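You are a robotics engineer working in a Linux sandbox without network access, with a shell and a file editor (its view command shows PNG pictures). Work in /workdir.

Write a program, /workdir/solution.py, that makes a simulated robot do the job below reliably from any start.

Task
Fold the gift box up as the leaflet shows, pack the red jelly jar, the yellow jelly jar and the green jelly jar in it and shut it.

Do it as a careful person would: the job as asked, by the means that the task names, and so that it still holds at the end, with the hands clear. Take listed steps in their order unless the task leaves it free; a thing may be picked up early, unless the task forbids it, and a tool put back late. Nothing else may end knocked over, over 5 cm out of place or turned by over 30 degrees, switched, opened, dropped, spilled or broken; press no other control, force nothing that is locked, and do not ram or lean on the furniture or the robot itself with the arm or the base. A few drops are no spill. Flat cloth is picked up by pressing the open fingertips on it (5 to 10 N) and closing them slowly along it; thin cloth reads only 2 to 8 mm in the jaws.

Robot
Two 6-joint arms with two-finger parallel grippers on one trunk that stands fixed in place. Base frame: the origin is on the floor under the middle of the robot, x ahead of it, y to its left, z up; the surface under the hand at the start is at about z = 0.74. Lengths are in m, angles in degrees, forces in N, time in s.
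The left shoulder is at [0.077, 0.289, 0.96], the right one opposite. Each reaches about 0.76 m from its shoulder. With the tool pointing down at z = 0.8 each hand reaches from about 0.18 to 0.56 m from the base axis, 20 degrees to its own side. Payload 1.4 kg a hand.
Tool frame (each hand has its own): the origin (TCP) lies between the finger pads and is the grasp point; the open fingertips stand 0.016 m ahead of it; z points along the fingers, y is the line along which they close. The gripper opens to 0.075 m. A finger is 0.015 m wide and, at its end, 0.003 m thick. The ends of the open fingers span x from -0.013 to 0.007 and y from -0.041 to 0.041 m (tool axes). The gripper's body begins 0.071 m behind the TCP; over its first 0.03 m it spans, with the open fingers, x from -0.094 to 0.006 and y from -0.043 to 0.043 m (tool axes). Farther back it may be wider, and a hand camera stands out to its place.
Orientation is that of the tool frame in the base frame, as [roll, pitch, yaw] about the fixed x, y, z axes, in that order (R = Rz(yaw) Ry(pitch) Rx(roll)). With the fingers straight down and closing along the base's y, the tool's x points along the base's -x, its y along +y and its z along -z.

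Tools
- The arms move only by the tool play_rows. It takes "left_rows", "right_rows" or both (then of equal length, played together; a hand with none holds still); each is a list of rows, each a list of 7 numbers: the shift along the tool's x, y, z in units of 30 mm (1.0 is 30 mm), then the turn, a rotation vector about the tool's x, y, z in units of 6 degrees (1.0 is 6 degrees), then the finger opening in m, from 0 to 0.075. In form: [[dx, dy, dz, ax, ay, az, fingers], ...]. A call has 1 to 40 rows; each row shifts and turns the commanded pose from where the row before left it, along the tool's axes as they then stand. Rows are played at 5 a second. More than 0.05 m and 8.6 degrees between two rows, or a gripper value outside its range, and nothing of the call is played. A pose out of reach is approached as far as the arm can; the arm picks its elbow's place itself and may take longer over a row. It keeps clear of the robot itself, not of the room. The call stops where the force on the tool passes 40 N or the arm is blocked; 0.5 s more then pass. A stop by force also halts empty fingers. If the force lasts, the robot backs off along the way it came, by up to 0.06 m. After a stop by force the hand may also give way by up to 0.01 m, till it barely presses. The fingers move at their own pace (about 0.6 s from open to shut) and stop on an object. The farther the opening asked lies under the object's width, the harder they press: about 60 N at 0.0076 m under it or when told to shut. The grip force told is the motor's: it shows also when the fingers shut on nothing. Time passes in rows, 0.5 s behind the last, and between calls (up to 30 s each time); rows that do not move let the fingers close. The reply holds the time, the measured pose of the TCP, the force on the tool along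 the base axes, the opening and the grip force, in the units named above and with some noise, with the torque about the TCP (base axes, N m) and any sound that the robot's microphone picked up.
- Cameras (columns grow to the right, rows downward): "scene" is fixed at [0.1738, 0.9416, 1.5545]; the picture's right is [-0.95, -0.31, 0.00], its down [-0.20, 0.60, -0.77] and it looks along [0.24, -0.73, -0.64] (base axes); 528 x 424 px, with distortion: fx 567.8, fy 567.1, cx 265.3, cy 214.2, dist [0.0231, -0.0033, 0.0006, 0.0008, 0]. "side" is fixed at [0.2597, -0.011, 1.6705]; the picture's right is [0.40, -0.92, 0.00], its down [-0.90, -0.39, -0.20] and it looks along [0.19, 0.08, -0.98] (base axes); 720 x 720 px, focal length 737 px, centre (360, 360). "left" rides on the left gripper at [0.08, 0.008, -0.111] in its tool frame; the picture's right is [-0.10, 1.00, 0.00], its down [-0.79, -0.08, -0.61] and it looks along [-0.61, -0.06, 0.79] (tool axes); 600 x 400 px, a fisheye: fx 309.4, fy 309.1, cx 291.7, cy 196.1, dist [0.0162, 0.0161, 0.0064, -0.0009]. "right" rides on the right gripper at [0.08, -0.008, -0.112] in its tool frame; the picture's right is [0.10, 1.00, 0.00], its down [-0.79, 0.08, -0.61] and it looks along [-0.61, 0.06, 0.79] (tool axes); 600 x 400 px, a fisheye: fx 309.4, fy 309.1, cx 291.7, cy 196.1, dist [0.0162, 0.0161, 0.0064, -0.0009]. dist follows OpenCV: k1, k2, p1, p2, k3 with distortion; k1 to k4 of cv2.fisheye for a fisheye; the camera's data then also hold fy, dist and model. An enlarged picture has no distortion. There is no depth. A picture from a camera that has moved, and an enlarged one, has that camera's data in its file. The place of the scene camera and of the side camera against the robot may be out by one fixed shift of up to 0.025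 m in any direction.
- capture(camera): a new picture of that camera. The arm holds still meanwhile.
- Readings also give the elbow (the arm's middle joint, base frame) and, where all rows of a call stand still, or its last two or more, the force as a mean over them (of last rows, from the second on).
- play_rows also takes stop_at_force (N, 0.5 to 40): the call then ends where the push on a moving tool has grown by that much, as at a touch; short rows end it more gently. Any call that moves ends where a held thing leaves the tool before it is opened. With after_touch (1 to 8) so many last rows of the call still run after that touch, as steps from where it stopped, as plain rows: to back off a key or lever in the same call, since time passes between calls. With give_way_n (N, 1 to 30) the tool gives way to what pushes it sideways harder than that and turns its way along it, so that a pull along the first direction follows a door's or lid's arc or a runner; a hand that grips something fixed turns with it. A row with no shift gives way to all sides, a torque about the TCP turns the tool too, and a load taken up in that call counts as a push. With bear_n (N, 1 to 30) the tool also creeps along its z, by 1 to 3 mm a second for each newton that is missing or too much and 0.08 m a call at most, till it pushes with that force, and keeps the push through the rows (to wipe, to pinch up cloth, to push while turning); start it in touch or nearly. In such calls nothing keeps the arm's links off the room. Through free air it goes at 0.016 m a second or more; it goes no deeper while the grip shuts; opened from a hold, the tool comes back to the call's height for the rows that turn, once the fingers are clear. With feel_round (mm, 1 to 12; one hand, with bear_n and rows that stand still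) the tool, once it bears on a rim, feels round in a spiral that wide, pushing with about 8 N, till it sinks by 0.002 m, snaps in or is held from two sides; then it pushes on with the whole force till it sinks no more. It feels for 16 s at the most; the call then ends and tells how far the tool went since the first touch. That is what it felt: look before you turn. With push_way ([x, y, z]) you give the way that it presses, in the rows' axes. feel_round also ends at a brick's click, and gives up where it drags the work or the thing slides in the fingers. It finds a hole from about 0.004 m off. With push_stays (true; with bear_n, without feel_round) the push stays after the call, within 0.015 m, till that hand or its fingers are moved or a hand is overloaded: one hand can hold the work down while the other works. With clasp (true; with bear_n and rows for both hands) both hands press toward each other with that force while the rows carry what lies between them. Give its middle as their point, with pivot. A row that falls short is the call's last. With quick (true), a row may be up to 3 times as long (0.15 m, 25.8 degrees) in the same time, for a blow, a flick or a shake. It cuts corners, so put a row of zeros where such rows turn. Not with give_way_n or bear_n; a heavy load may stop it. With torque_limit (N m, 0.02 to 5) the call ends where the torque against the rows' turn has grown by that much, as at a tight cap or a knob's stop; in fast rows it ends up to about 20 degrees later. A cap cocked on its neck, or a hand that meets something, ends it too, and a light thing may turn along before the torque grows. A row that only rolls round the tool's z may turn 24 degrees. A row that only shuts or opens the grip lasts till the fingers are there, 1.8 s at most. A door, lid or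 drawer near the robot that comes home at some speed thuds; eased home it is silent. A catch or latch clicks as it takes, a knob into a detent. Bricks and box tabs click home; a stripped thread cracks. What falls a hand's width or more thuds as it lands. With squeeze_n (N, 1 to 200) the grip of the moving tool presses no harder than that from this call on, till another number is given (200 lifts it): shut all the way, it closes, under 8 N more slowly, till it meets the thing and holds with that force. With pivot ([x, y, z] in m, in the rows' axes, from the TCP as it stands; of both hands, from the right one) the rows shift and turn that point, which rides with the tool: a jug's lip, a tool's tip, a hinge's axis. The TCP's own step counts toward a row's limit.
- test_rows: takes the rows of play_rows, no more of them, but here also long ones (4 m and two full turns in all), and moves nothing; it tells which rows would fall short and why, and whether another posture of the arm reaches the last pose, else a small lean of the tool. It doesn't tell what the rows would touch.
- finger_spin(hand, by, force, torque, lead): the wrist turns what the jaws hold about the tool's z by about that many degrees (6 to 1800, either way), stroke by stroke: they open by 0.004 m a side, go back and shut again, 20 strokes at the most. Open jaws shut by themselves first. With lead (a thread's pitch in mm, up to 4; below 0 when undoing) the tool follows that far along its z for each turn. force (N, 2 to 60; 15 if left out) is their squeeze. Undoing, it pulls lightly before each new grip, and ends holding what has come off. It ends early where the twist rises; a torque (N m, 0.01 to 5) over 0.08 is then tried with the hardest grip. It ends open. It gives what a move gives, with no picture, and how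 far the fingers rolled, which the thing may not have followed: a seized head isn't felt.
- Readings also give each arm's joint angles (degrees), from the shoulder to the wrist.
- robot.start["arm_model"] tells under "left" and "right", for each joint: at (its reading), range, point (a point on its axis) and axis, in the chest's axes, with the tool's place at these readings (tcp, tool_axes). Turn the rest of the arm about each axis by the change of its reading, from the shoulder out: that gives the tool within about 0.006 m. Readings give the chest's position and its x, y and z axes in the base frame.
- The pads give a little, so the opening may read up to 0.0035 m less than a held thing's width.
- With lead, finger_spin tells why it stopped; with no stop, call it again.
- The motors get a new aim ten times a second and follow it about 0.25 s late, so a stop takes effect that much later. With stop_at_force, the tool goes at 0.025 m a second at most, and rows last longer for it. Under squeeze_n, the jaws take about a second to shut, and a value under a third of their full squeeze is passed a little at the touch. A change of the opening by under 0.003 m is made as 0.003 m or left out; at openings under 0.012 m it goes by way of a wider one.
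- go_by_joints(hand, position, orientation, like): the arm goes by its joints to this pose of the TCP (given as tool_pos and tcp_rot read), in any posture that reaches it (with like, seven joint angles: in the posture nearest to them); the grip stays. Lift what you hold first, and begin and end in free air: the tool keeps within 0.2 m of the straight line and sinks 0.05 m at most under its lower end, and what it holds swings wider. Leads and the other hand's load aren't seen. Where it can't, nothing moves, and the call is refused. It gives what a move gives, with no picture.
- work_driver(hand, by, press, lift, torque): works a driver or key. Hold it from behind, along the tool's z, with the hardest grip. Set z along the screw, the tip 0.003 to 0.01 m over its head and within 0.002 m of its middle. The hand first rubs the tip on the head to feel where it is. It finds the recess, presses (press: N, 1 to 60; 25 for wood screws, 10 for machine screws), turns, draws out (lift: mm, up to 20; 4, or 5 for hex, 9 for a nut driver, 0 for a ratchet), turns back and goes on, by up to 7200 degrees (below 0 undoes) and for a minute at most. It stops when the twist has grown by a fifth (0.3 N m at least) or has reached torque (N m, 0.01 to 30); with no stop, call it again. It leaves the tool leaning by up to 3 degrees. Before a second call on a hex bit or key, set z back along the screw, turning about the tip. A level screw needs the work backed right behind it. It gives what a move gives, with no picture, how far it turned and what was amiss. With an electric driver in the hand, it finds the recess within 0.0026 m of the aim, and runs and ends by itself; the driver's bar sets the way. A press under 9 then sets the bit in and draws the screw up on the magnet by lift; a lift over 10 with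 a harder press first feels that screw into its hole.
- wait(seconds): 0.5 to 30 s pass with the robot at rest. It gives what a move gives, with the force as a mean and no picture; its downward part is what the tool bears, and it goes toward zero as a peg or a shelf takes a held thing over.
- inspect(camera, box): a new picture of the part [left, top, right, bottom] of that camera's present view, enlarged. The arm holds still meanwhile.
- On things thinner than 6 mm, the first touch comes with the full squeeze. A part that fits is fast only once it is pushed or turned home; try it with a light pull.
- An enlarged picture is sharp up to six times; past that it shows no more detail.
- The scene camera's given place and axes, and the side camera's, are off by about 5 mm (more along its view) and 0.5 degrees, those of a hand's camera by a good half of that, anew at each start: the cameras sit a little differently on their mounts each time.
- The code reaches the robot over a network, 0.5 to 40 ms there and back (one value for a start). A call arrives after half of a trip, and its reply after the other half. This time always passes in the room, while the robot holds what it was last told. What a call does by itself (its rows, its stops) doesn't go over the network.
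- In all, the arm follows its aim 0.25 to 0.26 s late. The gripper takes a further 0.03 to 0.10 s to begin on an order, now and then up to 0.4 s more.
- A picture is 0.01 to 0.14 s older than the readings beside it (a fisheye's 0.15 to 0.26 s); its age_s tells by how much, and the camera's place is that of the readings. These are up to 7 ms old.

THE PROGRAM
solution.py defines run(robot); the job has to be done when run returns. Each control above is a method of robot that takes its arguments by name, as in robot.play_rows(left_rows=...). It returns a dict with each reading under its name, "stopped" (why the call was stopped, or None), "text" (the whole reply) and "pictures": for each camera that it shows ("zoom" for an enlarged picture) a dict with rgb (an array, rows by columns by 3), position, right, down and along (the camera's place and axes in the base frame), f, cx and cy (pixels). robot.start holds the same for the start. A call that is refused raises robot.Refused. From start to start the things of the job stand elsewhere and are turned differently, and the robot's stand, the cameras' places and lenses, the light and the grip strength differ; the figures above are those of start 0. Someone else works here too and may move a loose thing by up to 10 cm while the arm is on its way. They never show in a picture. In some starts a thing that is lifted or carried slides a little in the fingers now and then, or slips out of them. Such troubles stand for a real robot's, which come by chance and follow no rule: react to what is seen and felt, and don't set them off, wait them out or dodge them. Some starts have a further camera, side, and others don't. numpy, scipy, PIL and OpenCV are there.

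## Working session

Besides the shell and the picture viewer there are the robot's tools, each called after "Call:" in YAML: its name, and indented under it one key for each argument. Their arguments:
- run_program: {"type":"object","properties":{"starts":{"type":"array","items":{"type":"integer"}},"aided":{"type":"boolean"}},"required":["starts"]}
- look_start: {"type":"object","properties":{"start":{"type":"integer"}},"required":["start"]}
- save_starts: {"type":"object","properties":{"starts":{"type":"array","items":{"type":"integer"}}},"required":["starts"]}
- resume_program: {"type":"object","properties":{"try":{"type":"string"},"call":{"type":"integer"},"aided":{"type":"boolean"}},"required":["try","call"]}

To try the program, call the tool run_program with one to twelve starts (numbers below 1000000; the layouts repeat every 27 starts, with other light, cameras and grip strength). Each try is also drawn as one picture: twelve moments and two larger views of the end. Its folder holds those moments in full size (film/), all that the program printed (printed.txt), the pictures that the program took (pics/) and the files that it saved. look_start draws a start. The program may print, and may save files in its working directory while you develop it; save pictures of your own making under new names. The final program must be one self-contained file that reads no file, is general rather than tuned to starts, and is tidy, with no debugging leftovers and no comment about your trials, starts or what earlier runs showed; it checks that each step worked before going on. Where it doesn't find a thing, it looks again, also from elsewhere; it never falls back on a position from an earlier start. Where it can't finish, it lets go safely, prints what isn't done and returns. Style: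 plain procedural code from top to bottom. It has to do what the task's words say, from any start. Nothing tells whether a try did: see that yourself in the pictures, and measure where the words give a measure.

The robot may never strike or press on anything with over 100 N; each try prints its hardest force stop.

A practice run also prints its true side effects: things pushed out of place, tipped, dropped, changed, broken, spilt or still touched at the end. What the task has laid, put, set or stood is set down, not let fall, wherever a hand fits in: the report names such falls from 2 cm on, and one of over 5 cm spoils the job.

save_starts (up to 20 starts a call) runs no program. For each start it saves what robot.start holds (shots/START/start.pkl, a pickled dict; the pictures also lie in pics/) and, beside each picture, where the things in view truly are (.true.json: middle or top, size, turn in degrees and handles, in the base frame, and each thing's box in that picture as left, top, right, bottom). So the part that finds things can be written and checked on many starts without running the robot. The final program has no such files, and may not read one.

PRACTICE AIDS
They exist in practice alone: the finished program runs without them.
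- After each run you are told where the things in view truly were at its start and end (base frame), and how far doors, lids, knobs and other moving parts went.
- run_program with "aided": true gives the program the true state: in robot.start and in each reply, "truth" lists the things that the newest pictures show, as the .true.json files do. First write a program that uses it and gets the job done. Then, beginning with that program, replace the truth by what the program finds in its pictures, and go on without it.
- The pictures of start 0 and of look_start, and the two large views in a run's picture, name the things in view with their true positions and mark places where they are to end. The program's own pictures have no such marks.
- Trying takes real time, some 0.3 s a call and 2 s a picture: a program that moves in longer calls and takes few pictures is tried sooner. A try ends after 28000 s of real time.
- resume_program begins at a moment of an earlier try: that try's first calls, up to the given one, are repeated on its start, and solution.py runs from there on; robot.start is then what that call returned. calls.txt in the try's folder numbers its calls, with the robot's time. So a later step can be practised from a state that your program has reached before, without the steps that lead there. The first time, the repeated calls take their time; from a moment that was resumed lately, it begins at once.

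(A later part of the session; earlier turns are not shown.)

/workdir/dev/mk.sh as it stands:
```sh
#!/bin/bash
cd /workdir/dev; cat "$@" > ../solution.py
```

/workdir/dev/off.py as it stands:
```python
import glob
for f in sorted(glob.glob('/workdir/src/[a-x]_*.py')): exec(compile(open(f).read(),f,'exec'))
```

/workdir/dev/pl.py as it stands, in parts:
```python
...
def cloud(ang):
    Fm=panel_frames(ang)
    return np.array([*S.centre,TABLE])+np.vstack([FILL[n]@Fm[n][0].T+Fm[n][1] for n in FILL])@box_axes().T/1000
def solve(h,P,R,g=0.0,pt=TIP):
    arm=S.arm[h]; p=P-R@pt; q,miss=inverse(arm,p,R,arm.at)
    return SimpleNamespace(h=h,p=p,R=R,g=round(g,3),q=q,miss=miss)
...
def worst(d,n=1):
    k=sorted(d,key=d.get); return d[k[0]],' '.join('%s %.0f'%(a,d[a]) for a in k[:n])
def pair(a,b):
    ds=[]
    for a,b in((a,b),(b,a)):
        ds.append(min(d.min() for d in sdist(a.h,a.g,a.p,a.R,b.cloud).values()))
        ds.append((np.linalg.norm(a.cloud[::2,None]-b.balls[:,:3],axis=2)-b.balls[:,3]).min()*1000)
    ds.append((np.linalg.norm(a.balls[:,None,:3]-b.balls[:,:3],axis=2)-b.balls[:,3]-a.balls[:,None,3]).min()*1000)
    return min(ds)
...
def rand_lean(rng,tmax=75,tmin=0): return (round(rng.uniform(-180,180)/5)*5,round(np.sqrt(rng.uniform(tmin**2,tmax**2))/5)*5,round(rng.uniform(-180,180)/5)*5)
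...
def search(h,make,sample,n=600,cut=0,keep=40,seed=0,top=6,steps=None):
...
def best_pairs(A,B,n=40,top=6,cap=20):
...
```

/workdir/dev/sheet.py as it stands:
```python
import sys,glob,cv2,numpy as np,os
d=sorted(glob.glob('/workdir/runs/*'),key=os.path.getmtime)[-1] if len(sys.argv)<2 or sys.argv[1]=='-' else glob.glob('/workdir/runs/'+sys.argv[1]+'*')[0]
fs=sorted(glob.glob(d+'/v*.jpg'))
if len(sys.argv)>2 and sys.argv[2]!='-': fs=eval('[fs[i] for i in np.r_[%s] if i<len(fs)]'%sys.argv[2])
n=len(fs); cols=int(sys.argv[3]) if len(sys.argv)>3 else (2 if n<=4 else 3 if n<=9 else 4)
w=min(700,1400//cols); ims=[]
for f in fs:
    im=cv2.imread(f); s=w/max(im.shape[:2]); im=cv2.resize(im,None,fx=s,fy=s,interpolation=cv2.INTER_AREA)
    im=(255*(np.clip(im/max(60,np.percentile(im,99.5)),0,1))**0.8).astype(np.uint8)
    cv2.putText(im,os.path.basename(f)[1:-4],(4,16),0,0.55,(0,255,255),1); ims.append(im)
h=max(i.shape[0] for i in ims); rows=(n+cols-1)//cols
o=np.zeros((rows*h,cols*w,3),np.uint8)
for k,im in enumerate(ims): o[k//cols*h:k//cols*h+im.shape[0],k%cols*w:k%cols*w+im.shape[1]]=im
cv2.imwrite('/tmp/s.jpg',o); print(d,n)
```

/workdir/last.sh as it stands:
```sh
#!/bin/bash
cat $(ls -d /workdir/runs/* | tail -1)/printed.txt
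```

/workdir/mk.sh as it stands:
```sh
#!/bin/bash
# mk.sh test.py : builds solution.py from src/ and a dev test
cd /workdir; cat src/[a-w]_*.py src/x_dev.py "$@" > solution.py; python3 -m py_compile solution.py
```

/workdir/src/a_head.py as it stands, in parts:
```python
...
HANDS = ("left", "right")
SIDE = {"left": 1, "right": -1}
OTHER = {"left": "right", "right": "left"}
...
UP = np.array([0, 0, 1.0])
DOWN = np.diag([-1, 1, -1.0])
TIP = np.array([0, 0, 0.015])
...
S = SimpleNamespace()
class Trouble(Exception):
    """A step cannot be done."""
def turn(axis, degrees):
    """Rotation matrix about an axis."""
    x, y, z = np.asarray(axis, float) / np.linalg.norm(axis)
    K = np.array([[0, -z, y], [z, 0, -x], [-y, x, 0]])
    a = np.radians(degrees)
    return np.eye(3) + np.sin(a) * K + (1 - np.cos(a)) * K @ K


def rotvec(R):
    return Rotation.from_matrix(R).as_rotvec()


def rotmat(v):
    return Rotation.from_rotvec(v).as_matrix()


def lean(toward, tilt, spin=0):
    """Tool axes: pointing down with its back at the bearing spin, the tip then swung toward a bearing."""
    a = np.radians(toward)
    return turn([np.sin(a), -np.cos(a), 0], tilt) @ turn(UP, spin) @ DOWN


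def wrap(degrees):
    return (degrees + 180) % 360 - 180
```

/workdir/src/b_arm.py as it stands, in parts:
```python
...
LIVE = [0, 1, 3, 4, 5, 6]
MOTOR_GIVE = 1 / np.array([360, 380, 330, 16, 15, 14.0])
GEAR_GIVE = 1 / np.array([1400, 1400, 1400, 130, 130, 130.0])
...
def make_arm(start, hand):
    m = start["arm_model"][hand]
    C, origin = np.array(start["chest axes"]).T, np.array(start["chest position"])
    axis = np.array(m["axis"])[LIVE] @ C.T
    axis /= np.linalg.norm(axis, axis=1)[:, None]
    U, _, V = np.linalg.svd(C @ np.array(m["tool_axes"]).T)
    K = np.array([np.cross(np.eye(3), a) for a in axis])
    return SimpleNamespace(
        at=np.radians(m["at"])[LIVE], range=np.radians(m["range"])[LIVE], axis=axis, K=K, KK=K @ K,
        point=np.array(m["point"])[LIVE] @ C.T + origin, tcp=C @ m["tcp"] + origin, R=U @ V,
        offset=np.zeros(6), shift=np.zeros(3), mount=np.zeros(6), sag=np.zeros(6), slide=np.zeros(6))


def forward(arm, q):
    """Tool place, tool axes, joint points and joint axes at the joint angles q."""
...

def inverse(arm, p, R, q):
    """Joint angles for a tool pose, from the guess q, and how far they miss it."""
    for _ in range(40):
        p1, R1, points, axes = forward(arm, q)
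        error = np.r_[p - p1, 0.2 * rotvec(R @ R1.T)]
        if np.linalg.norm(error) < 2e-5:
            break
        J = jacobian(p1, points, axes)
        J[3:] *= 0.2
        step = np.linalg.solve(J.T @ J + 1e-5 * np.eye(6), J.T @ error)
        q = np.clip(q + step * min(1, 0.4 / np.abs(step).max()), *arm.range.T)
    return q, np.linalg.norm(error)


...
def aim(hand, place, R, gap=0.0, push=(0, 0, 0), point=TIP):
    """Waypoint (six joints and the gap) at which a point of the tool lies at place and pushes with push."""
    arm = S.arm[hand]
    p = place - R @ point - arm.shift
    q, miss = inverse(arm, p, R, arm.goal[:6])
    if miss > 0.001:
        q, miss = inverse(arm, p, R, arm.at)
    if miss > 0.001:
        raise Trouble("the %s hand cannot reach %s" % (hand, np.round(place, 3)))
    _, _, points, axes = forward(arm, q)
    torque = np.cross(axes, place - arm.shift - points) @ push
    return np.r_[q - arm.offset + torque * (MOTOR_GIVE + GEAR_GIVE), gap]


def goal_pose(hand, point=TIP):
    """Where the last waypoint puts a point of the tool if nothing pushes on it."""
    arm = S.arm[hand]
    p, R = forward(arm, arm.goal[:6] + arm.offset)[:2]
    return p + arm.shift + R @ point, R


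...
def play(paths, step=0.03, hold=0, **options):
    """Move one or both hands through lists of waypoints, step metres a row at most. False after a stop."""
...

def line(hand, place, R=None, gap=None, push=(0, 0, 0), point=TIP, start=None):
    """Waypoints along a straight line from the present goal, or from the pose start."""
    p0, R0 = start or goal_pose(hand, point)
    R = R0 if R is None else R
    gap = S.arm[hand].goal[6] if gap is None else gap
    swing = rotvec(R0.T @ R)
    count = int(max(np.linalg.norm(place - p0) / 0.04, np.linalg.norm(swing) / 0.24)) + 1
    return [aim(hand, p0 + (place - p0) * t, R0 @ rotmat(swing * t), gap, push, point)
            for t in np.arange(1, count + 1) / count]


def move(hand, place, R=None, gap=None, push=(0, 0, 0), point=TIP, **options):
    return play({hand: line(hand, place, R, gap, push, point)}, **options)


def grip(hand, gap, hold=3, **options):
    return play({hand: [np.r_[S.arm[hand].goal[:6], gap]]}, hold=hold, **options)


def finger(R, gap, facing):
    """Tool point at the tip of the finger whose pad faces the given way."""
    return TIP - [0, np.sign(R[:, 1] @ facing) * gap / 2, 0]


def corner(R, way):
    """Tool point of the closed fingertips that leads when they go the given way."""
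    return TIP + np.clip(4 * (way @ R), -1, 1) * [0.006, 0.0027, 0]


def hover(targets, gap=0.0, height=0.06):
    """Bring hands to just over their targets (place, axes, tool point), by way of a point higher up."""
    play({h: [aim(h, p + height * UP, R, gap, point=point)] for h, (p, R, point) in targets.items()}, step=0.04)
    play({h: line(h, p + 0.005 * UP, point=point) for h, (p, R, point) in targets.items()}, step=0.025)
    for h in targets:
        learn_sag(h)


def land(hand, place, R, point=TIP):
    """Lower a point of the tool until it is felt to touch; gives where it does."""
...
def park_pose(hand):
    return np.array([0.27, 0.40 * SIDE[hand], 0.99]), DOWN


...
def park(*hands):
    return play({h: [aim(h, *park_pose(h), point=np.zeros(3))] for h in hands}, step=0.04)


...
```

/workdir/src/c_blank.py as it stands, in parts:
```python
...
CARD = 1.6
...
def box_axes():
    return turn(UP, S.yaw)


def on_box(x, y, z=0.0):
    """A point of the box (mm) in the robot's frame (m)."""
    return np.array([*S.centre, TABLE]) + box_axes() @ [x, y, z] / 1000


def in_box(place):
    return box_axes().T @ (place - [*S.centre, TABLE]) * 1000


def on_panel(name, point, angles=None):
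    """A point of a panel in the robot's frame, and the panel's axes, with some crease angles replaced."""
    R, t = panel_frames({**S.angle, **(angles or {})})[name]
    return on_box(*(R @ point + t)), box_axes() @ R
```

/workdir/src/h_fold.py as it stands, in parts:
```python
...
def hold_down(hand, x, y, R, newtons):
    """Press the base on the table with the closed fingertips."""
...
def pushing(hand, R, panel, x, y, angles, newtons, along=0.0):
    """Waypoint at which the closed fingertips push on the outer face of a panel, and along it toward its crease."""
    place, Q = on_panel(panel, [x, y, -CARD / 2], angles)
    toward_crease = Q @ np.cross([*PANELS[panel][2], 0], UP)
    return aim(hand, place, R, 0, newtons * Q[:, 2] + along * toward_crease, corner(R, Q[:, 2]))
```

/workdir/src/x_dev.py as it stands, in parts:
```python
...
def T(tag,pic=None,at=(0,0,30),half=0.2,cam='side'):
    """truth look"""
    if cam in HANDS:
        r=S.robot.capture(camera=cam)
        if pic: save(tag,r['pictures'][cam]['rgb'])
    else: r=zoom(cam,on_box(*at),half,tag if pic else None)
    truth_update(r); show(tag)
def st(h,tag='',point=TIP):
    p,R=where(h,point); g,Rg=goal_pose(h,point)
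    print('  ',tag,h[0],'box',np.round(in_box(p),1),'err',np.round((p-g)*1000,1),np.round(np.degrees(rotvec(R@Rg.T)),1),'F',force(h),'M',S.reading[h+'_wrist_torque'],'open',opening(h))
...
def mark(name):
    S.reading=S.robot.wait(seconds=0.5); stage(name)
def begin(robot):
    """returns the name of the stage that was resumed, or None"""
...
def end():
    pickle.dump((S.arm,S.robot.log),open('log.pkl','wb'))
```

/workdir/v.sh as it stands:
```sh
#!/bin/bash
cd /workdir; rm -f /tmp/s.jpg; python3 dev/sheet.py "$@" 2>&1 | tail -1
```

```bash
cd /workdir; ./last.sh | head -n 22; ./v.sh
```

```text
resumed 032_start19_crimped 172_267_395_996_269_-397_990 172_267_395_996_269_-397_990
>> held front=14 tuck=14 | c [429.9  39.1] yaw 1.2 
   low l box [ 2.4 62.5 55.9] err [-2.1  3.6  1.4] [-0.2  0.4  0.1] F [-0.9  1.   1.9] M [0.02, -0.02, 0.01] open 0.0
>> low front=14 back=83 tuck=16 | c [429.6  39.9] yaw 1.1 
   125 l box [ 1.2 27.1 35.7] err [-3.7  0.3  1.4] [-0.6  1.2  0.3] F [1.1 0.5 2.6] M [-0.02, 0.02, -0.03] open 0.0
>> 125 front=14 back=125 tuck=16 | c [429.7  40. ] yaw 1.2 
>> alone front=14 back=125 tuck=16 | c [430.  39.] yaw 1.2 
   top l box [ 2.9  9.8 22.9] err [-1.8 -7.8 19.5] [-5.   2.   0.1] F [-0.5  4.1 12.7] M [-0.06, -0.09, 0.04] open 0.0
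>> top front=14 back=147 outer-=-2 backE-=-8 backE+=-8 tuck=16 | c [431.   30.9] yaw 1.2 
   top l box [ 2.9  8.3 21.7] err [ -1.3 -12.6  25.7] [-6.7  2.2 -0.6] F [-2.9  4.3 13. ] M [-0.11, -0.11, -0.01] open 0.0
>> top front=14 back=150 outer-=-2 backE-=-15 backE+=-15 tuck=16 | c [431.9  23.1] yaw 0.7 
   top l box [ 2.   9.1 20.9] err [ -1.6 -15.2  32.4] [-8.9  2.6 -0.4] F [ 1.   3.4 15. ] M [-0.16, -0.09, 0.07] open 0.0
>> top front=14 back=152 outer-=-2 backE-=-22 backE+=-22 tuck=16 | c [432.   17.1] yaw -0.0 
   120 l box [ 2.5 39.5 23.7] err [-2.5 -0.1  3.5] [-1.   1.2  0.1] F [-1.   0.3  1.3] M [-0.01, 0.02, 0.0] open 0.0
>> 120 front=14 back=122 outer-=-2 backE-=-8 backE+=-8 tuck=16 | c [432.   16.9] yaw 0.3 
>> released front=14 back=84 outer-=-2 backE-=-8 backE+=-8 tuck=16 | c [432.1  15.8] yaw 0.1 
>> out front=14 back=84 outer-=-2 backE-=-8 backE+=-8 tuck=16 | c [432.  16.] yaw 0.0 
== STAGE back try 037_start19 call 173 clock 215.9
   ! 174 ['left hand out of reach, approached as far as the arm can: row 11 (row 11: joint 4 at its end (1 is at the shoulder); short by 0.01 m and 0.0 degrees)']
>> over front=14 back=84 outer-=-2 backE-=-8 backE+=-8 tuck=16 | c [432.1  15.8] yaw 0.1 
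>> held front=14 back=78 backE-=-8 backE+=-8 tuck=16 | c [443.4  15.2] yaw -0.4 
>> under front=20 back=78 backE-=-8 backE+=-8 tuck=16 | c [443.4  15.7] yaw -0.4 
/workdir/runs/037_start19 4
```

View /tmp/s.jpg

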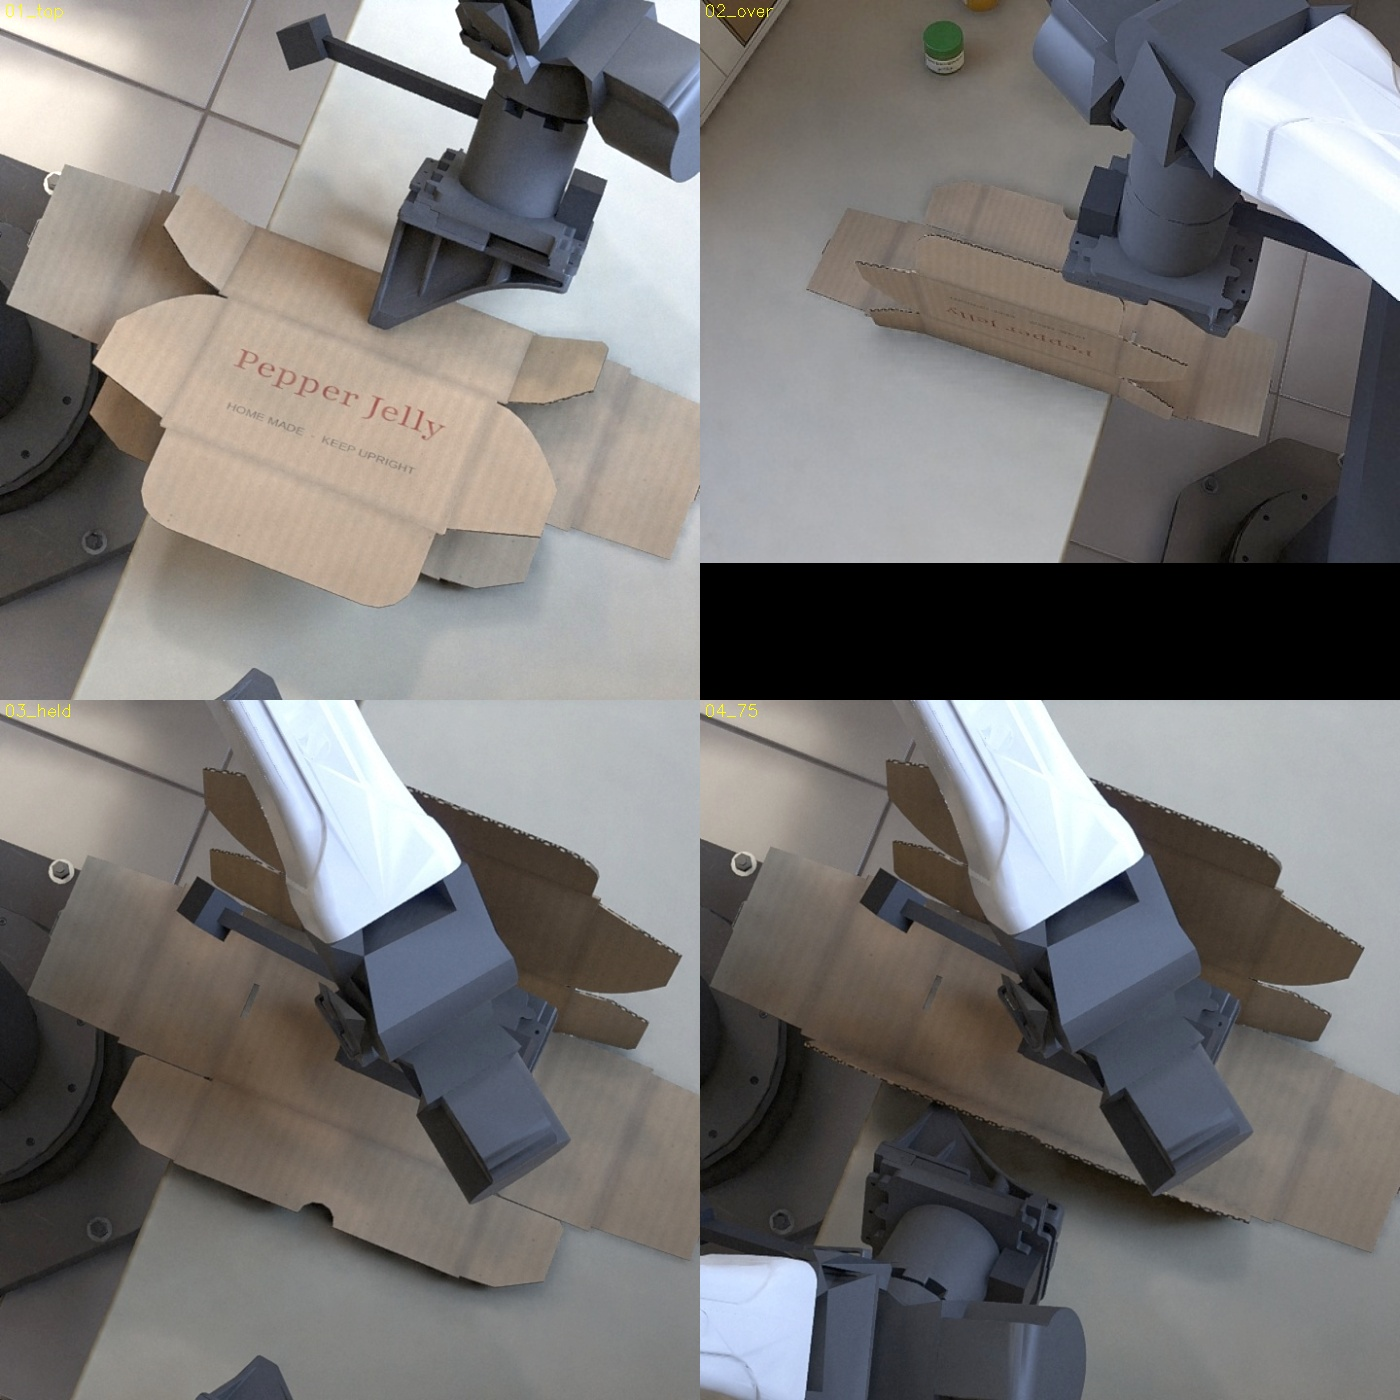

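```bash
cd /workdir; cat > /tmp/p1.py <<'E'
exec(open('/workdir/dev/pl.py').read())
def push_sit(R,panel,x,y,ang,touch=None):
    P,Q=on_panel(panel,[x,y,-CARD/2],ang)
    return (P,R,0.0,corner(R,Q[:,2]),cloud({**S.angle,**ang}),touch or (panel,))
S.centre=np.array([0.42,0.02]); S.yaw=0; S.angle={'back':84,'tuck':15}
Cs={a:cloud({**S.angle,'front':a}) for a in (14,90,153)}
def holder(x,y,a,t,s):
    if abs(x)>70 or x<-45 or not 5<=y<=45: return None
    R=lean(a,t,s); return [(on_box(x,y,CARD),R,0.0,corner(R,-UP),Cs[k],('base',)) for k in (153,14)]+[(on_box(x,y,CARD)-0.13*R[:,2],R,0.0,TIP,Cs[90],())]
A=search('left',holder,lambda r:(r.integers(-9,14)*5,r.integers(2,8)*5,*rand_lean(r,45)),n=1500,cut=-3)
def pusher(x,a,t,s):
    if abs(x)>75 or abs(x)<18: return None
    R=lean(a,t,s); return [push_sit(R,'front',x,-96,{'front':153}),push_sit(R,'front',x,-99,{'front':25}),push_sit(R,'front',x,-99,{'front':90})]
B=search('right',pusher,lambda r:(r.integers(-15,15)*5,r.integers(12,24)*5,r.integers(9,12)*5,r.integers(-8,8)*5),n=400,cut=-3)
best_pairs([(k,a,b,o[:1]) for k,a,b,o in A],[(k,a,b,o[:1]) for k,a,b,o in B],n=60,cap=8)
E
time python3 /tmp/p1.py
```

```text
   left (-10, 30, 45, 30, -10) 10 #0 mid-1/front 10
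   left (20, 30, 45, 30, 0) 10 #0 mid-1/front 10
   left (5, 35, 45, 35, -15) 10 #0 root-1/front 10
   left (-30, 30, 45, 30, -15) 10 #0 mid-1/front 10
   left (10, 25, 45, 25, 5) 9 #0 mid-1/front 9
   left (15, 30, 35, 35, -15) 9 #0 mid-1/front 9
   right (-35, 80, 50, -10) 20 #0 tip-1/base 20
   right (-35, 75, 55, -15) 20 #1 mid+1/front 20
   right (-55, 85, 50, 0) 20 #0 tip-1/base 20
   right (-60, 95, 55, 0) 20 #1 plate/table 20
   right (20, 90, 55, 5) 20 #0 tip-1/base 20
   right (25, 80, 40, -30) 20 #0 tip-1/base 20
  PAIR 7 (60, 25, 40, 25, -5) 9 (-60, 75, 50, -20) 20 arms 22
  PAIR 3 (60, 25, 40, 25, -5) 9 (-65, 80, 50, -15) 19 arms 18
  PAIR 2 (-40, 30, 45, 35, -10) 7 (45, 95, 55, 0) 19 arms 17
  PAIR 1 (-40, 30, 45, 35, -10) 7 (45, 95, 55, 10) 20 arms 16
  PAIR -0 (60, 25, 40, 25, -5) 9 (-35, 75, 55, -15) 20 arms 15
  PAIR -2 (30, 25, 40, 25, -5) 9 (-60, 75, 50, -20) 20 arms 13
real	0m32.902s
user	0m31.054s
sys	0m1.485s
```

```bash
cd /workdir; cat >> dev/pl.py <<'E'
def push_sit(R,panel,x,y,ang,touch=None):
    P,Q=on_panel(panel,[x,y,-CARD/2],ang)
    return (P,R,0.0,corner(R,Q[:,2]),cloud({**S.angle,**ang}),touch or (panel,))
def between(A,B,t): return A@rotmat(rotvec(A.T@B)*np.clip(t,0,1))
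def sv(h,s): return solve(h,*s[:4])
def rep(h,sits,n=2):
    for i,s in enumerate(sits):
        o=sv(h,s); print('   ',i,worst(clear(o,s[4],s[5]),n)[1],np.round(np.degrees(o.q)))
E
cat > /tmp/p1.py <<'E'
exec(open('/workdir/dev/pl.py').read())
S.centre=np.array([0.42,0.02]); S.yaw=0; S.angle={'back':84,'tuck':15}
for hx,hy,L in ((-25,25,(35,30,-10)),(-30,30,(45,30,-15)),(50,25,(40,25,-5)),(0,25,(40,28,-5))):
  R=lean(*L); s=(on_box(hx,hy,CARD),R,0.0,corner(R,-UP),cloud({**S.angle,'front':125}),('base',)); a=sv('left',s); w=worst(clear(a,s[4],s[5]))
  out=[]
  for x in (-45,-25,25):
    s=push_sit(lean(88,53,0),'front',x,-101,{'front':125}); b=sv('right',s); clear(b,s[4],s[5]); out.append(round(pair(a,b)))
  print(hx,hy,L,w[1],out)
S.centre=np.array([0.42,0.03]); S.yaw=-90; S.angle={'back':84,'front':85,'tuck':15}
import pl_half
E
sed -i '/import pl_half/d' /tmp/p1.py
cat >> /tmp/p1.py <<'E'
_clear=clear
def clear(o,C,touch=(),cap=30):
    d=_clear(o,C,touch)
    if 'MISS' not in d:
        xb=np.r_[(o.cloud-on_box(0,0))@box_axes()[:,0]*SIDE[o.h],(o.balls[:,:3]-on_box(0,0))@box_axes()[:,0]*SIDE[o.h]+o.balls[:,3]]*1000
        d['half']=-xb.max()
    return d
BS=(0,45,90,130,168)
for wall,s in(('front',-1),('back',1)):
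    ear=wall+' ear-'
    def make(a1,t1,s1,a2,t2,s2):
        R1,R2=lean(a1,t1,s1),lean(a2,t2,s2)
        if np.linalg.norm(rotvec(R1.T@R2))>1.6: return None
        return [push_sit(between(R1,R2,(b-20)/140),ear,-88.5-35,s*(51+15),{ear:b}) for b in BS[::-1]]
    def sample(r):
        k=(r.integers(-26,0)*5,r.integers(4,11)*5,r.integers(-24,10)*5)
        return (*k,k[0]+r.integers(-12,13)*5,r.integers(3,11)*5,k[2]+r.integers(-12,13)*5)
    print(ear); A=search('left',make,sample,n=1500,cut=-8)
    rep('left',make(*A[0][0]))
E
time python3 /tmp/p1.py
```

```text
-25 25 (35, 30, -10) root-1/front 4 [-4, -4, -4]
-30 30 (45, 30, -15) root-1/front 4 [-11, -11, -10]
50 25 (40, 25, -5) root-1/front 7 [8, 5, 0]
0 25 (40, 28, -5) root-1/front 4 [-2, -2, 0]
front ear-
   left (-75, 50, 15, -120, 35, 80) 10 #0 arm/wing- 10
   left (-60, 45, 20, -115, 30, 80) 10 #0 root+1/front 10
   left (-75, 50, 25, -115, 35, 90) 10 #0 root+1/front 10
   left (-70, 40, 40, -120, 35, 95) 9 #4 mid-1/front ear- 9
   left (-70, 40, 30, -115, 30, 80) 9 #4 mid-1/front ear- 9
   left (-75, 40, 45, -115, 35, 90) 8 #4 mid-1/front ear- 8
    0 arm/wing- 10 tip+1/front 11 [13. 50. 99. 43. 57. 89.]
    1 plate/wing- 12 tip+1/base 14 [ 11.  48. 100.  35.  57.  76.]
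    2 tip+1/outer- 12 tip-1/outer- 13 [  7.  44. 109.  22.  55.  57.]
    3 tip+1/outer- 15 tip-1/outer- 15 [  3.  39. 123.   4.  48.  36.]
    4 mid-1/front ear- 12 tip+1/outer- 12 [  0.  37. 132.  -6.  42.  23.]
back ear-
   left (-65, 50, -120, -70, 40, -135) 6 #0 plate/lid 6
   left (-75, 55, -105, -60, 45, -105) 5 #4 camera/table 5
   left (-65, 50, -110, -60, 45, -105) 5 #1 plate/front ear- 5
   left (-55, 50, -115, -65, 40, -125) 5 #1 plate/front ear- 5
   left (-50, 50, -105, -65, 40, -125) 4 #1 plate/front ear- 4
   left (-50, 55, -85, -60, 45, -100) 4 #1 plate/front ear- 4
    0 plate/lid 6 tip+1/back 9 [  23.   35.  124.   -8.   62. -105.]
    1 plate/front ear- 6 root-1/front 11 [  21.   32.  130.  -13.   60. -103.]
    2 root-1/front ear- 11 tip-1/outer- 11 [  16.   31.  135.  -18.   56. -102.]
    3 mid+1/back ear- 9 mid-1/back ear- 11 [  11.   33.  134.  -19.   52. -101.]
    4 mid+1/back ear- 11 mid-1/back ear- 14 [   8.   36.  129.  -18.   50. -100.]
real	1m5.823s
user	1m1.719s
sys	0m3.727s
```

```bash
cd /workdir; cat > /tmp/p1.py <<'E'
exec(open('/workdir/dev/pl.py').read())
S.centre=np.array([0.42,0.02]); S.yaw=-90; S.angle={'back':84,'front':90,'tuck':15}
def stance(hand,a,t,s):
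    if hand=='right': a,s=180-a,180-s
    return box_axes()@lean(a,t,s)
for h in HANDS:
    o=OTHER[h]; e=-SIDE[h]; n='+' if e>0 else '-'
    S.angle={'back':84,'front':90,'tuck':15}
    hs=(on_box(-e*48,-51,30),stance(o,0,32,0),0.0,TIP,cloud(S.angle),('front',)); H=sv(o,hs); print(h,'holder',worst(clear(H,hs[4],hs[5]),3)[1],np.round(np.degrees(H.q)))
    def r(sits):
        for s in sits:
            a=sv(h,s); w=worst(clear(a,s[4],s[5]),3)[1]; print('   ',w,np.round(np.degrees(a.q)),'arms %.0f'%pair(a,H) if a.miss<1e-3 else '')
    print('back ear'); r([push_sit(between(stance(h,25,50,-30),stance(h,20,40,-45),(b-20)/140),'back ear'+n,e*123.5,66,{'back ear'+n:b}) for b in (0,45,90,130,163)])
    S.angle['back ear'+n]=92
    print('front ear'); r([push_sit(stance(h,0,38,0),'front ear'+n,e*120,-83,{'front ear'+n:b}) for b in (0,45,90,130,163)])
    S.angle['front ear'+n]=92
    def RR(t): return box_axes()@turn([0,e,0],t)@lean(90,18,90)
    print('roll'); sits=[]
    for al,t in((3,50),(45,50),(90,50)): sits.append(push_sit(RR(t),'inner'+n,e*198,-22,{'outer'+n:al}))
    for ga,t,g in((30,40,0.02),(60,15,0.05),(90,0,0.075),(135,0,0.05),(180,0,0.007)):
        ang={'outer'+n:90,'top'+n:min(ga/2+10,90),'inner'+n:ga-min(ga/2+10,90)}; P,Q=on_panel('inner'+n,[e*190,-18,-0.8],ang); R=RR(t)
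        sits.append((P,R,g,finger(R,g,e*box_axes()[:,0]),cloud({**S.angle,**ang}),('inner'+n,'outer'+n,'top'+n)))
    r(sits)
E
time python3 /tmp/p1.py
```

```text
left holder mid-1/front 6 mid+1/front 6 root+1/front 13 [ 35.  32. 113.  15.  64. -51.]
back ear
    mid+1/back ear- 11 mid-1/back ear- 14 tip-1/outer- 15 [ 10.  36. 129. -19.  51. -98.] arms 86
    mid+1/back ear- 9 mid-1/back ear- 11 tip+1/outer- 13 [ 12.  33. 134. -20.  53. -99.] arms 67
    root-1/front ear- 8 mid-1/front ear- 10 tip-1/outer- 11 [  18.   32.  134.  -19.   57. -100.] arms 45
    plate/front ear- 7 root-1/front 9 mid-1/front 10 [  22.   33.  129.  -14.   61. -101.] arms 28
    plate/lid 7 tip+1/back 11 root-1/front 12 [  24.   35.  124.   -9.   62. -103.] arms 16
front ear
    mid+1/front ear- 17 mid-1/front ear- 17 tip+1/outer- 23 [ 15.  25. 126.  18.  54. -71.] arms 73
    mid+1/front ear- 20 mid-1/front ear- 20 tip+1/outer- 22 [ 15.  29. 120.  20.  53. -71.] arms 68
    mid-1/front ear- 16 mid+1/front ear- 16 tip+1/outer- 22 [ 18.  31. 116.  19.  54. -68.] arms 54
    mid-1/front ear- 12 mid+1/front ear- 15 tip+1/base 23 [ 21.  32. 116.  17.  55. -64.] arms 38
    mid-1/front 3 tip-1/front 9 mid+1/front ear- 13 [ 23.  30. 119.  14.  56. -61.] arms 29
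roll
    plate/table 16 mid+1/inner- 16 mid-1/inner- 16 [-11.  41. 126.  -2.  39.   5.] arms 175
    mid+1/inner- 15 mid-1/inner- 15 q3 33 [ -6.  26. 127.   5.  41.  13.] arms 132
    mid+1/inner- 21 mid-1/inner- 21 q3 32 [  7.  21. 128.  -2.  47.  29.] arms 76
    tip+1/front ear- 21 mid-1/inner- 22 mid+1/inner- 27 [ 14.  21. 126.   2.  59.  30.] arms 68
    plate/tuck 11 root-1/tuck 12 tip+1/front ear- 17 [ 25.  23. 115.  20.  85.  28.] arms 30
    plate/tuck 14 root-1/tuck 16 block/tuck 19 [ 30.  28. 107.  29.  99.  29.] arms 14
    root+1/wing- 11 root-1/lid 12 plate/wing- 13 [ 31.  32. 109.  24.  99.  29.] arms 31
    mid-1/front ear- 5 tip-1/front ear- 6 mid+1/front ear- 7 [ 30.  33. 110.  21.  99.  29.] arms 38
right holder mid+1/front 7 mid-1/front 7 root+1/front 13 [ 29.  29. 118.  16.  62. -57.]
back ear
    mid-1/back ear+ 11 mid+1/back ear+ 14 tip+1/outer+ 15 [ 16.  37. 127. -23.  55. -91.] arms 86
    mid-1/back ear+ 9 mid+1/back ear+ 11 tip+1/outer+ 13 [ 19.  34. 132. -24.  57. -92.] arms 67
    root+1/front ear+ 8 mid+1/front ear+ 10 tip+1/outer+ 13 [ 24.  34. 131. -21.  61. -94.] arms 45
    plate/front ear+ 7 root+1/front 9 mid+1/front 10 [ 28.  35. 126. -15.  64. -95.] arms 28
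    plate/lid 7 tip-1/back 12 root+1/front 12 [ 30.  37. 119.  -9.  65. -98.] arms 16
front ear
    mid+1/front ear+ 17 mid-1/front ear+ 17 tip+1/outer+ 24 [ 22.  26. 124.  13.  55. -63.] arms 73
    mid+1/front ear+ 20 mid-1/front ear+ 20 tip+1/outer+ 23 [ 21.  30. 118.  16.  55. -64.] arms 68
    mid+1/front ear+ 16 mid-1/front ear+ 16 tip+1/outer+ 23 [ 24.  33. 113.  16.  56. -61.] arms 54
    mid+1/front ear+ 12 mid-1/front ear+ 15 arm/tuck 17 [ 27.  34. 113.  14.  57. -57.] arms 38
    mid+1/front 3 tip+1/front 9 mid-1/front ear+ 13 [ 29.  32. 115.  11.  58. -55.] arms 29
roll
    plate/table 16 mid+1/inner+ 16 mid-1/inner+ 16 [ -4.  40. 130. -13.  42.  15.] arms 175
    mid+1/inner+ 15 mid-1/inner+ 15 q3 30 [  2.  26. 130.  -4.  44.  22.] arms 132
    mid+1/inner+ 21 mid-1/inner+ 21 q3 32 [ 14.  22. 128.  -7.  51.  37.] arms 76
    tip-1/front ear+ 21 mid+1/inner+ 22 mid-1/inner+ 27 [ 20.  23. 124.  -1.  62.  36.] arms 68
    plate/tuck 11 root+1/tuck 11 tip-1/front ear+ 17 [ 30.  26. 110.  21.  87.  33.] arms 30
    plate/tuck 14 root+1/tuck 16 block/tuck 19 [ 35.  33. 100.  32. 100.  34.] arms 14
    arm/tuck 9 root-1/wing+ 11 root+1/lid 12 [ 36.  36. 102.  28. 100.  34.] arms 32
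    arm/tuck 0 mid+1/front ear+ 5 tip+1/front ear+ 6 [ 35.  37. 103.  25. 100.  34.] arms 37
real	0m1.510s
user	0m1.305s
sys	0m0.174s
```

```bash
cd /workdir; python3 - <<'E'
s=open('src/b_arm.py').read()
s=s.replace('''def inverse(arm, p, R, q):
    """Joint angles for a tool pose, from the guess q, and how far they miss it."""
    for _ in range(40):
        p1, R1, points, axes = forward(arm, q)''','''def inverse(arm, p, R, q, offset=0):
    """Joint angles for a tool pose, from the guess q, and how far they miss it."""
    for _ in range(40):
        p1, R1, points, axes = forward(arm, q + offset)''')
s=s.replace('''    q, miss = inverse(arm, p, R, arm.goal[:6])
    if miss > 0.001:
        q, miss = inverse(arm, p, R, arm.at)
    if miss > 0.001:
        raise Trouble("the %s hand cannot reach %s" % (hand, np.round(place, 3)))
    _, _, points, axes = forward(arm, q)
    torque = np.cross(axes, place - arm.shift - points) @ push
    return np.r_[q - arm.offset + torque * (MOTOR_GIVE + GEAR_GIVE), gap]
''','''    q, miss = inverse(arm, p, R, arm.goal[:6], arm.offset)
    if miss > 0.001:
        q, miss = inverse(arm, p, R, arm.at, arm.offset)
    if miss > 0.001:
        raise Trouble("the %s hand cannot reach %s" % (hand, np.round(place, 3)))
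    _, _, points, axes = forward(arm, q + arm.offset)
    torque = np.cross(axes, place - arm.shift - points) @ push
    return np.r_[np.clip(q + torque * (MOTOR_GIVE + GEAR_GIVE), *arm.range.T), gap]


def via(hand, place, R, gap=0.0, point=TIP):
    """Waypoint in free air: where the pose is out of reach, the tool leans away from the shoulder."""
    outward = np.cross(place - S.arm[hand].point[0], UP)
    for tilt in range(0, 45, 5):
        try:
            return aim(hand, place, turn(outward, tilt) @ R, gap, point=point)
        except Trouble:
            pass
    raise Trouble("the %s hand cannot reach %s" % (hand, np.round(place, 3)))
''')
s=s.replace('range=np.radians(m["range"])[LIVE],','range=np.radians(m["range"])[LIVE] + [0.03, -0.03],')
s=s.replace('play({h: [aim(h, p + height * UP, R, gap, point=point)] for h, (p, R, point) in targets.items()}, step=0.04)\n    play({h: line(h, p + 0.005 * UP, point=point)','play({h: [via(h, p + height * UP, R, gap, point)] for h, (p, R, point) in targets.items()}, step=0.04)\n    play({h: line(h, p + 0.005 * UP, R, point=point)')
s=s.replace('return play({h: [aim(h, *park_pose(h), point=np.zeros(3))]','return play({h: [via(h, *park_pose(h), point=np.zeros(3))]')
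s=s.replace("np.array([0.27, 0.40 * SIDE[hand], 0.99])","np.array([0.27, 0.40 * SIDE[hand], 0.99])")
s=s.replace('''def line(hand''','''def blend(A, B, share):
    return A @ rotmat(rotvec(A.T @ B) * np.clip(share, 0, 1))


def line(hand''')
open('src/b_arm.py','w').write(s)
E
grep -n "axis=axis, K=K" src/b_arm.py
cat > dev/t6.py <<'E'
def arc(hand,R,wall,x,pairs,F=0,along=0):
    s=1 if wall=='back' else -1
    return [pushing(hand,R,wall,x,s*(51+r),{wall:a},F*50/r,along) for a,r in pairs]
def get_under(hand,R,x,y):
    pt=corner(R,-UP); s=np.sign(y); P=on_box(x,y+s*10,0)
    hover({hand:(P,R,pt)}); P1=land(hand,P,R,pt)
    play({hand:[aim(hand,P1+0.002*UP,R,point=pt),aim(hand,P1+0.002*UP-0.022*s*box_axes()[:,1],R,point=pt)]},step=0.008)
def overbend(hand,R,wall,x,top=158):
    A=lambda *a,**k:{hand:arc(hand,R,wall,x,*a,**k)}
    play(A([(132,48),(140,46)],2.5,3),step=0.008)
    play(A([(top,45)],11,7),step=0.008); st(hand,'top'); T('top')
    play(A([(140,39),(130,36),(120,33)],2,3),step=0.01)
    play(A([(105,30),(90,28),(70,28)],0.5,1),step=0.012)
    p,_=goal_pose(hand); move(hand,p-0.1*R[:,2]); T('out')
def stance(hand,a,t,s):
    if hand=='right': a,s=180-a,180-s
    return box_axes()@lean(a,t,s)
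def hold_front(hand):
    R=stance(hand,0,38,0); P=on_panel('front',[-SIDE[hand]*58,-89,0])[0]
    hover({hand:(P+0.03*UP,R,TIP)},0.04,0.05); move(hand,P,step=0.015); grip(hand,0,hold=5,squeeze_n=50); st(hand,'gripped'); T('gripped')
    p,R=goal_pose(hand); S.hold=(hand,in_box(p),box_axes().T@R)
def carry(centre,yaw):
    hand,p,R=S.hold; c0,y0=S.centre,S.yaw; swing=wrap(yaw-y0); way=[]
    for t in np.linspace(0,1,2+int(abs(swing)/12)):
        S.centre,S.yaw=c0+(centre-c0)*t,y0+swing*t
        way.append(aim(hand,on_box(*p)+0.003*UP,box_axes()@R))
    way.append(aim(hand,on_box(*p),box_axes()@R,push=-2*UP))
    play({hand:way},step=0.02)
def run(robot):
    at=begin(robot)
    for h in HANDS: S.arm[h].range=np.radians(S.robot.r.start['arm_model'][h]['range'])[LIVE]+[0.03,-0.03] if 'arm_model' in robot.start else S.arm[h].range+[0.03,-0.03]*np.array(at=='back')
    if at=='back':
        R=lean(88,52,5); x=-45
        Rh=lean(50,11,-3); door=lambda:[via('left',np.array([0.28,0.2,0.97]),DOWN),via('left',np.array([0.28,S.centre[1]-0.01,0.96]),lean(0,10)),via('left',on_box(-70,-5,110),lean(20,15,-3))]
        play({'left':door()}); T('over')
        held=hold_down('left',0,12,Rh,16); T('held')
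        get_under('right',R,x,-107)
        play({'right':arc('right',R,'front',x,[(a,50) for a in range(25,125,10)],2.5)+arc('right',R,'front',x,[(125,50)],2.5,2.5)},step=0.012); T('125')
        P,Rh,pt=held; play({'left':[aim('left',P,Rh,point=pt),aim('left',P+0.02*UP,Rh,point=pt)]},step=0.012); play({'left':door()[:0:-1]}); T('alone')
        overbend('right',R,'front',x); park('right')
        mark('front'); at='front'
    if at=='front':
        hold_front('left'); T('hold',1,(0,0,50),0.2,'scene')
        carry(np.array([0.42,0.03]),-90); T('O2',1,(0,0,50),0.2,'side'); st('left')
        mark('O2')
    end()
E
./mk.sh dev/t6.py
```

```text
17:        at=np.radians(m["at"])[LIVE], range=np.radians(m["range"])[LIVE] + [0.03, -0.03], axis=axis, K=K, KK=K @ K,
```

Call:
resume_program:
  try: "037_start19"
  call: 173
  aided: true

```text
start 19: the program ran to its end; ended at 259 s after 35 calls; force stops 0; side effects: gift front is still touched; picture: runs/038_start19/film.png
truly, at the start (base frame, m): gift box middle [0.478, 0.036, 0.741], turned -84.0 degrees; red jelly jar middle [0.467, -0.251, 0.761], turned 82.0 degrees; gift box inside top [0.482, 0.036, 0.742], turned -84.0 degrees; yellow jelly jar middle [0.615, -0.329, 0.761], turned 88.0 degrees; green jelly jar middle [0.62, -0.232, 0.761], turned -156.0 degrees; gift box front wall middle [0.399, 0.027, 0.741], turned to 0.0 degrees (shut 90.0, open 0.0); gift box left front ear middle [0.389, 0.138, 0.741], turned to -0.0 degrees (shut 90.0, open 0.0); gift box right inner wall middle [0.497, -0.145, 0.741], turned to -0.0 degrees (shut 90.0, open 0.0); gift box right front ear middle [0.411, -0.083, 0.741], turned to -0.0 degrees (shut 90.0, open 0.0); gift box right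 wall top middle [0.493, -0.115, 0.741], turned to -0.0 degrees (shut 90.0, open 0.0); gift box right outer wall middle [0.49, -0.084, 0.741], turned to -0.0 degrees (shut 90.0, open 0.0); gift box left outer wall middle [0.466, 0.155, 0.741], turned to -0.0 degrees (shut 90.0, open 0.0); gift box left wall top middle [0.462, 0.186, 0.741], turned to -0.0 degrees (shut 90.0, open 0.0); gift box left inner wall middle [0.459, 0.216, 0.741], turned to -0.0 degrees (shut 90.0, open 0.0); gift box right back ear middle [0.567, -0.066, 0.741], turned to 0.0 degrees (shut 90.0, open 0.0); gift box back wall middle [0.558, 0.044, 0.741], turned to -0.0 degrees (shut 90.0, open 0.0)
truly, at the end (base frame, m): gift box middle [0.425, 0.031, 0.742], turned -90.0 degrees; red jelly jar middle [0.467, -0.251, 0.761], turned 82.0 degrees; gift box inside top [0.429, 0.031, 0.743], turned -90.0 degrees; yellow jelly jar middle [0.615, -0.329, 0.761], turned 88.0 degrees; green jelly jar middle [0.62, -0.232, 0.761], turned -156.0 degrees; gift box left front ear middle [0.371, 0.141, 0.771], turned to -5.9 degrees (shut 90.0, open 0.0); gift box front wall middle [0.374, 0.03, 0.771], turned to 88.7 degrees (shut 90.0, open 0.0); gift box left outer wall middle [0.425, 0.151, 0.743], turned to -1.9 degrees (shut 90.0, open 0.0); gift box left wall top middle [0.424, 0.182, 0.742], turned to -0.0 degrees (shut 90.0, open 0.0); gift box left back ear middle [0.484, 0.141, 0.77], turned to -8.3 degrees (shut 90.0, open 0.0); gift box back wall middle [0.481, 0.031, 0.771], turned to 79.8 degrees (shut 90.0, open 0.0); gift box left inner wall middle [0.424, 0.213, 0.742], turned to -0.0 degrees (shut 90.0, open 0.0); gift box left lid wing middle [0.494, 0.134, 0.851], turned to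 1.0 degrees (shut 90.0, open 0.0); gift box lid middle [0.495, 0.03, 0.848], turned to 0.1 degrees (shut 90.0, open 0.0); gift box right front ear middle [0.372, -0.08, 0.768], turned to -6.0 degrees (shut 90.0, open 0.0); gift box tuck flap middle [0.501, 0.029, 0.923], turned to 15.6 degrees (shut 90.0, open 0.0)
truly, parts that move: gift box front wall turns from 90 (shut) to 0 (open) degrees: 0 at the start, 0 to 152.7 on the way, 88.7 at the end; gift box left front ear turns from 90 (shut) to 0 (open) degrees: -0 at the start, -16 to -0 on the way, -5.9 at the end; gift box right inner wall turns from 90 (shut) to 0 (open) degrees: -0 at the start, -0 to -0 on the way, -0 at the end; gift box right front ear turns from 90 (shut) to 0 (open) degrees: -0 at the start, -16.2 to 0.1 on the way, -6 at the end; gift box right wall top turns from 90 (shut) to 0 (open) degrees: -0 at the start, -0 to -0 on the way, 0 at the end; gift box right outer wall turns from 90 (shut) to 0 (open) degrees: -0 at the start, -0.1 to -0 on the way, -0 at the end; gift box left outer wall turns from 90 (shut) to 0 (open) degrees: -0 at the start, -2.1 to -0 on the way, -1.9 at the end; gift box left wall top turns from 90 (shut) to 0 (open) degrees: -0 at the start, -0 to -0 on the way, -0 at the end
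resumed 037_start19_back 216_268_395_991_455_-186_851 216_268_395_991_455_-186_851
>> over front=14 back=84 outer-=-2 backE-=-8 backE+=-8 tuck=16 | c [432.   15.8] yaw 0.3 
>> held front=14 back=84 outer-=-2 backE-=-8 backE+=-8 tuck=16 | c [432.   15.8] yaw 0.2 
>> 125 front=124 back=83 outer-=-2 backE-=-8 backE+=-8 tuck=16 | c [432.  17.] yaw -0.0 
>> alone front=123 back=83 outer-=-2 backE-=-8 backE+=-8 tuck=16 | c [432.1  18. ] yaw -0.0 
   top r box [-39.7 -12.1  21.3] err [ 8.  18.8 33.5] [8.5 0.4 1.5] F [ 0.2 -5.4 19.1] M [0.14, 0.06, -0.01] open 0.0
>> top front=153 back=83 outer-=-2 frontE-=-16 frontE+=-16 backE-=-8 backE+=-8 tuck=16 | c [432.   19.1] yaw -0.2 
>> out front=82 back=82 outer-=-2 frontE-=-6 frontE+=-6 backE-=-8 backE+=-8 tuck=16 | c [432.   32.3] yaw -4.8 
== STAGE front try 038_start19 call 199 clock 247.5
   gripped l box [-56.7 -55.8  38.5] err [1.4 0.7 0.1] [ 0.4 -0.6  0. ] F [-0.7  0.3  2.7] M [0.02, 0.11, -0.02] open 0.0016
>> gripped front=89 back=80 outer-=-2 frontE-=-6 frontE+=-6 backE-=-8 backE+=-8 tuck=16 | c [432.3  28.6] yaw -5.1 
>> hold front=89 back=80 outer-=-2 frontE-=-6 frontE+=-6 backE-=-8 backE+=-8 tuck=16 | c [432.3  28.6] yaw -5.1 
>> O2 front=89 back=80 outer-=-2 frontE-=-6 frontE+=-6 backE-=-8 backE+=-8 tuck=16 | c [424.8  30.8] yaw -89.9 tilt 1
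    l box [-55.9 -51.2  39.8] err [ 8.6 -4.3  3.8] [-1.2 -1.2 -0.3] F [-0.5  0.9  3. ] M [-0.31, -0.06, 0.01] open 0.0016
== STAGE O2 try 038_start19 call 208 clock 259.0
```

```bash
cd /workdir; ./v.sh
```

```text
/workdir/runs/038_start19 2
```

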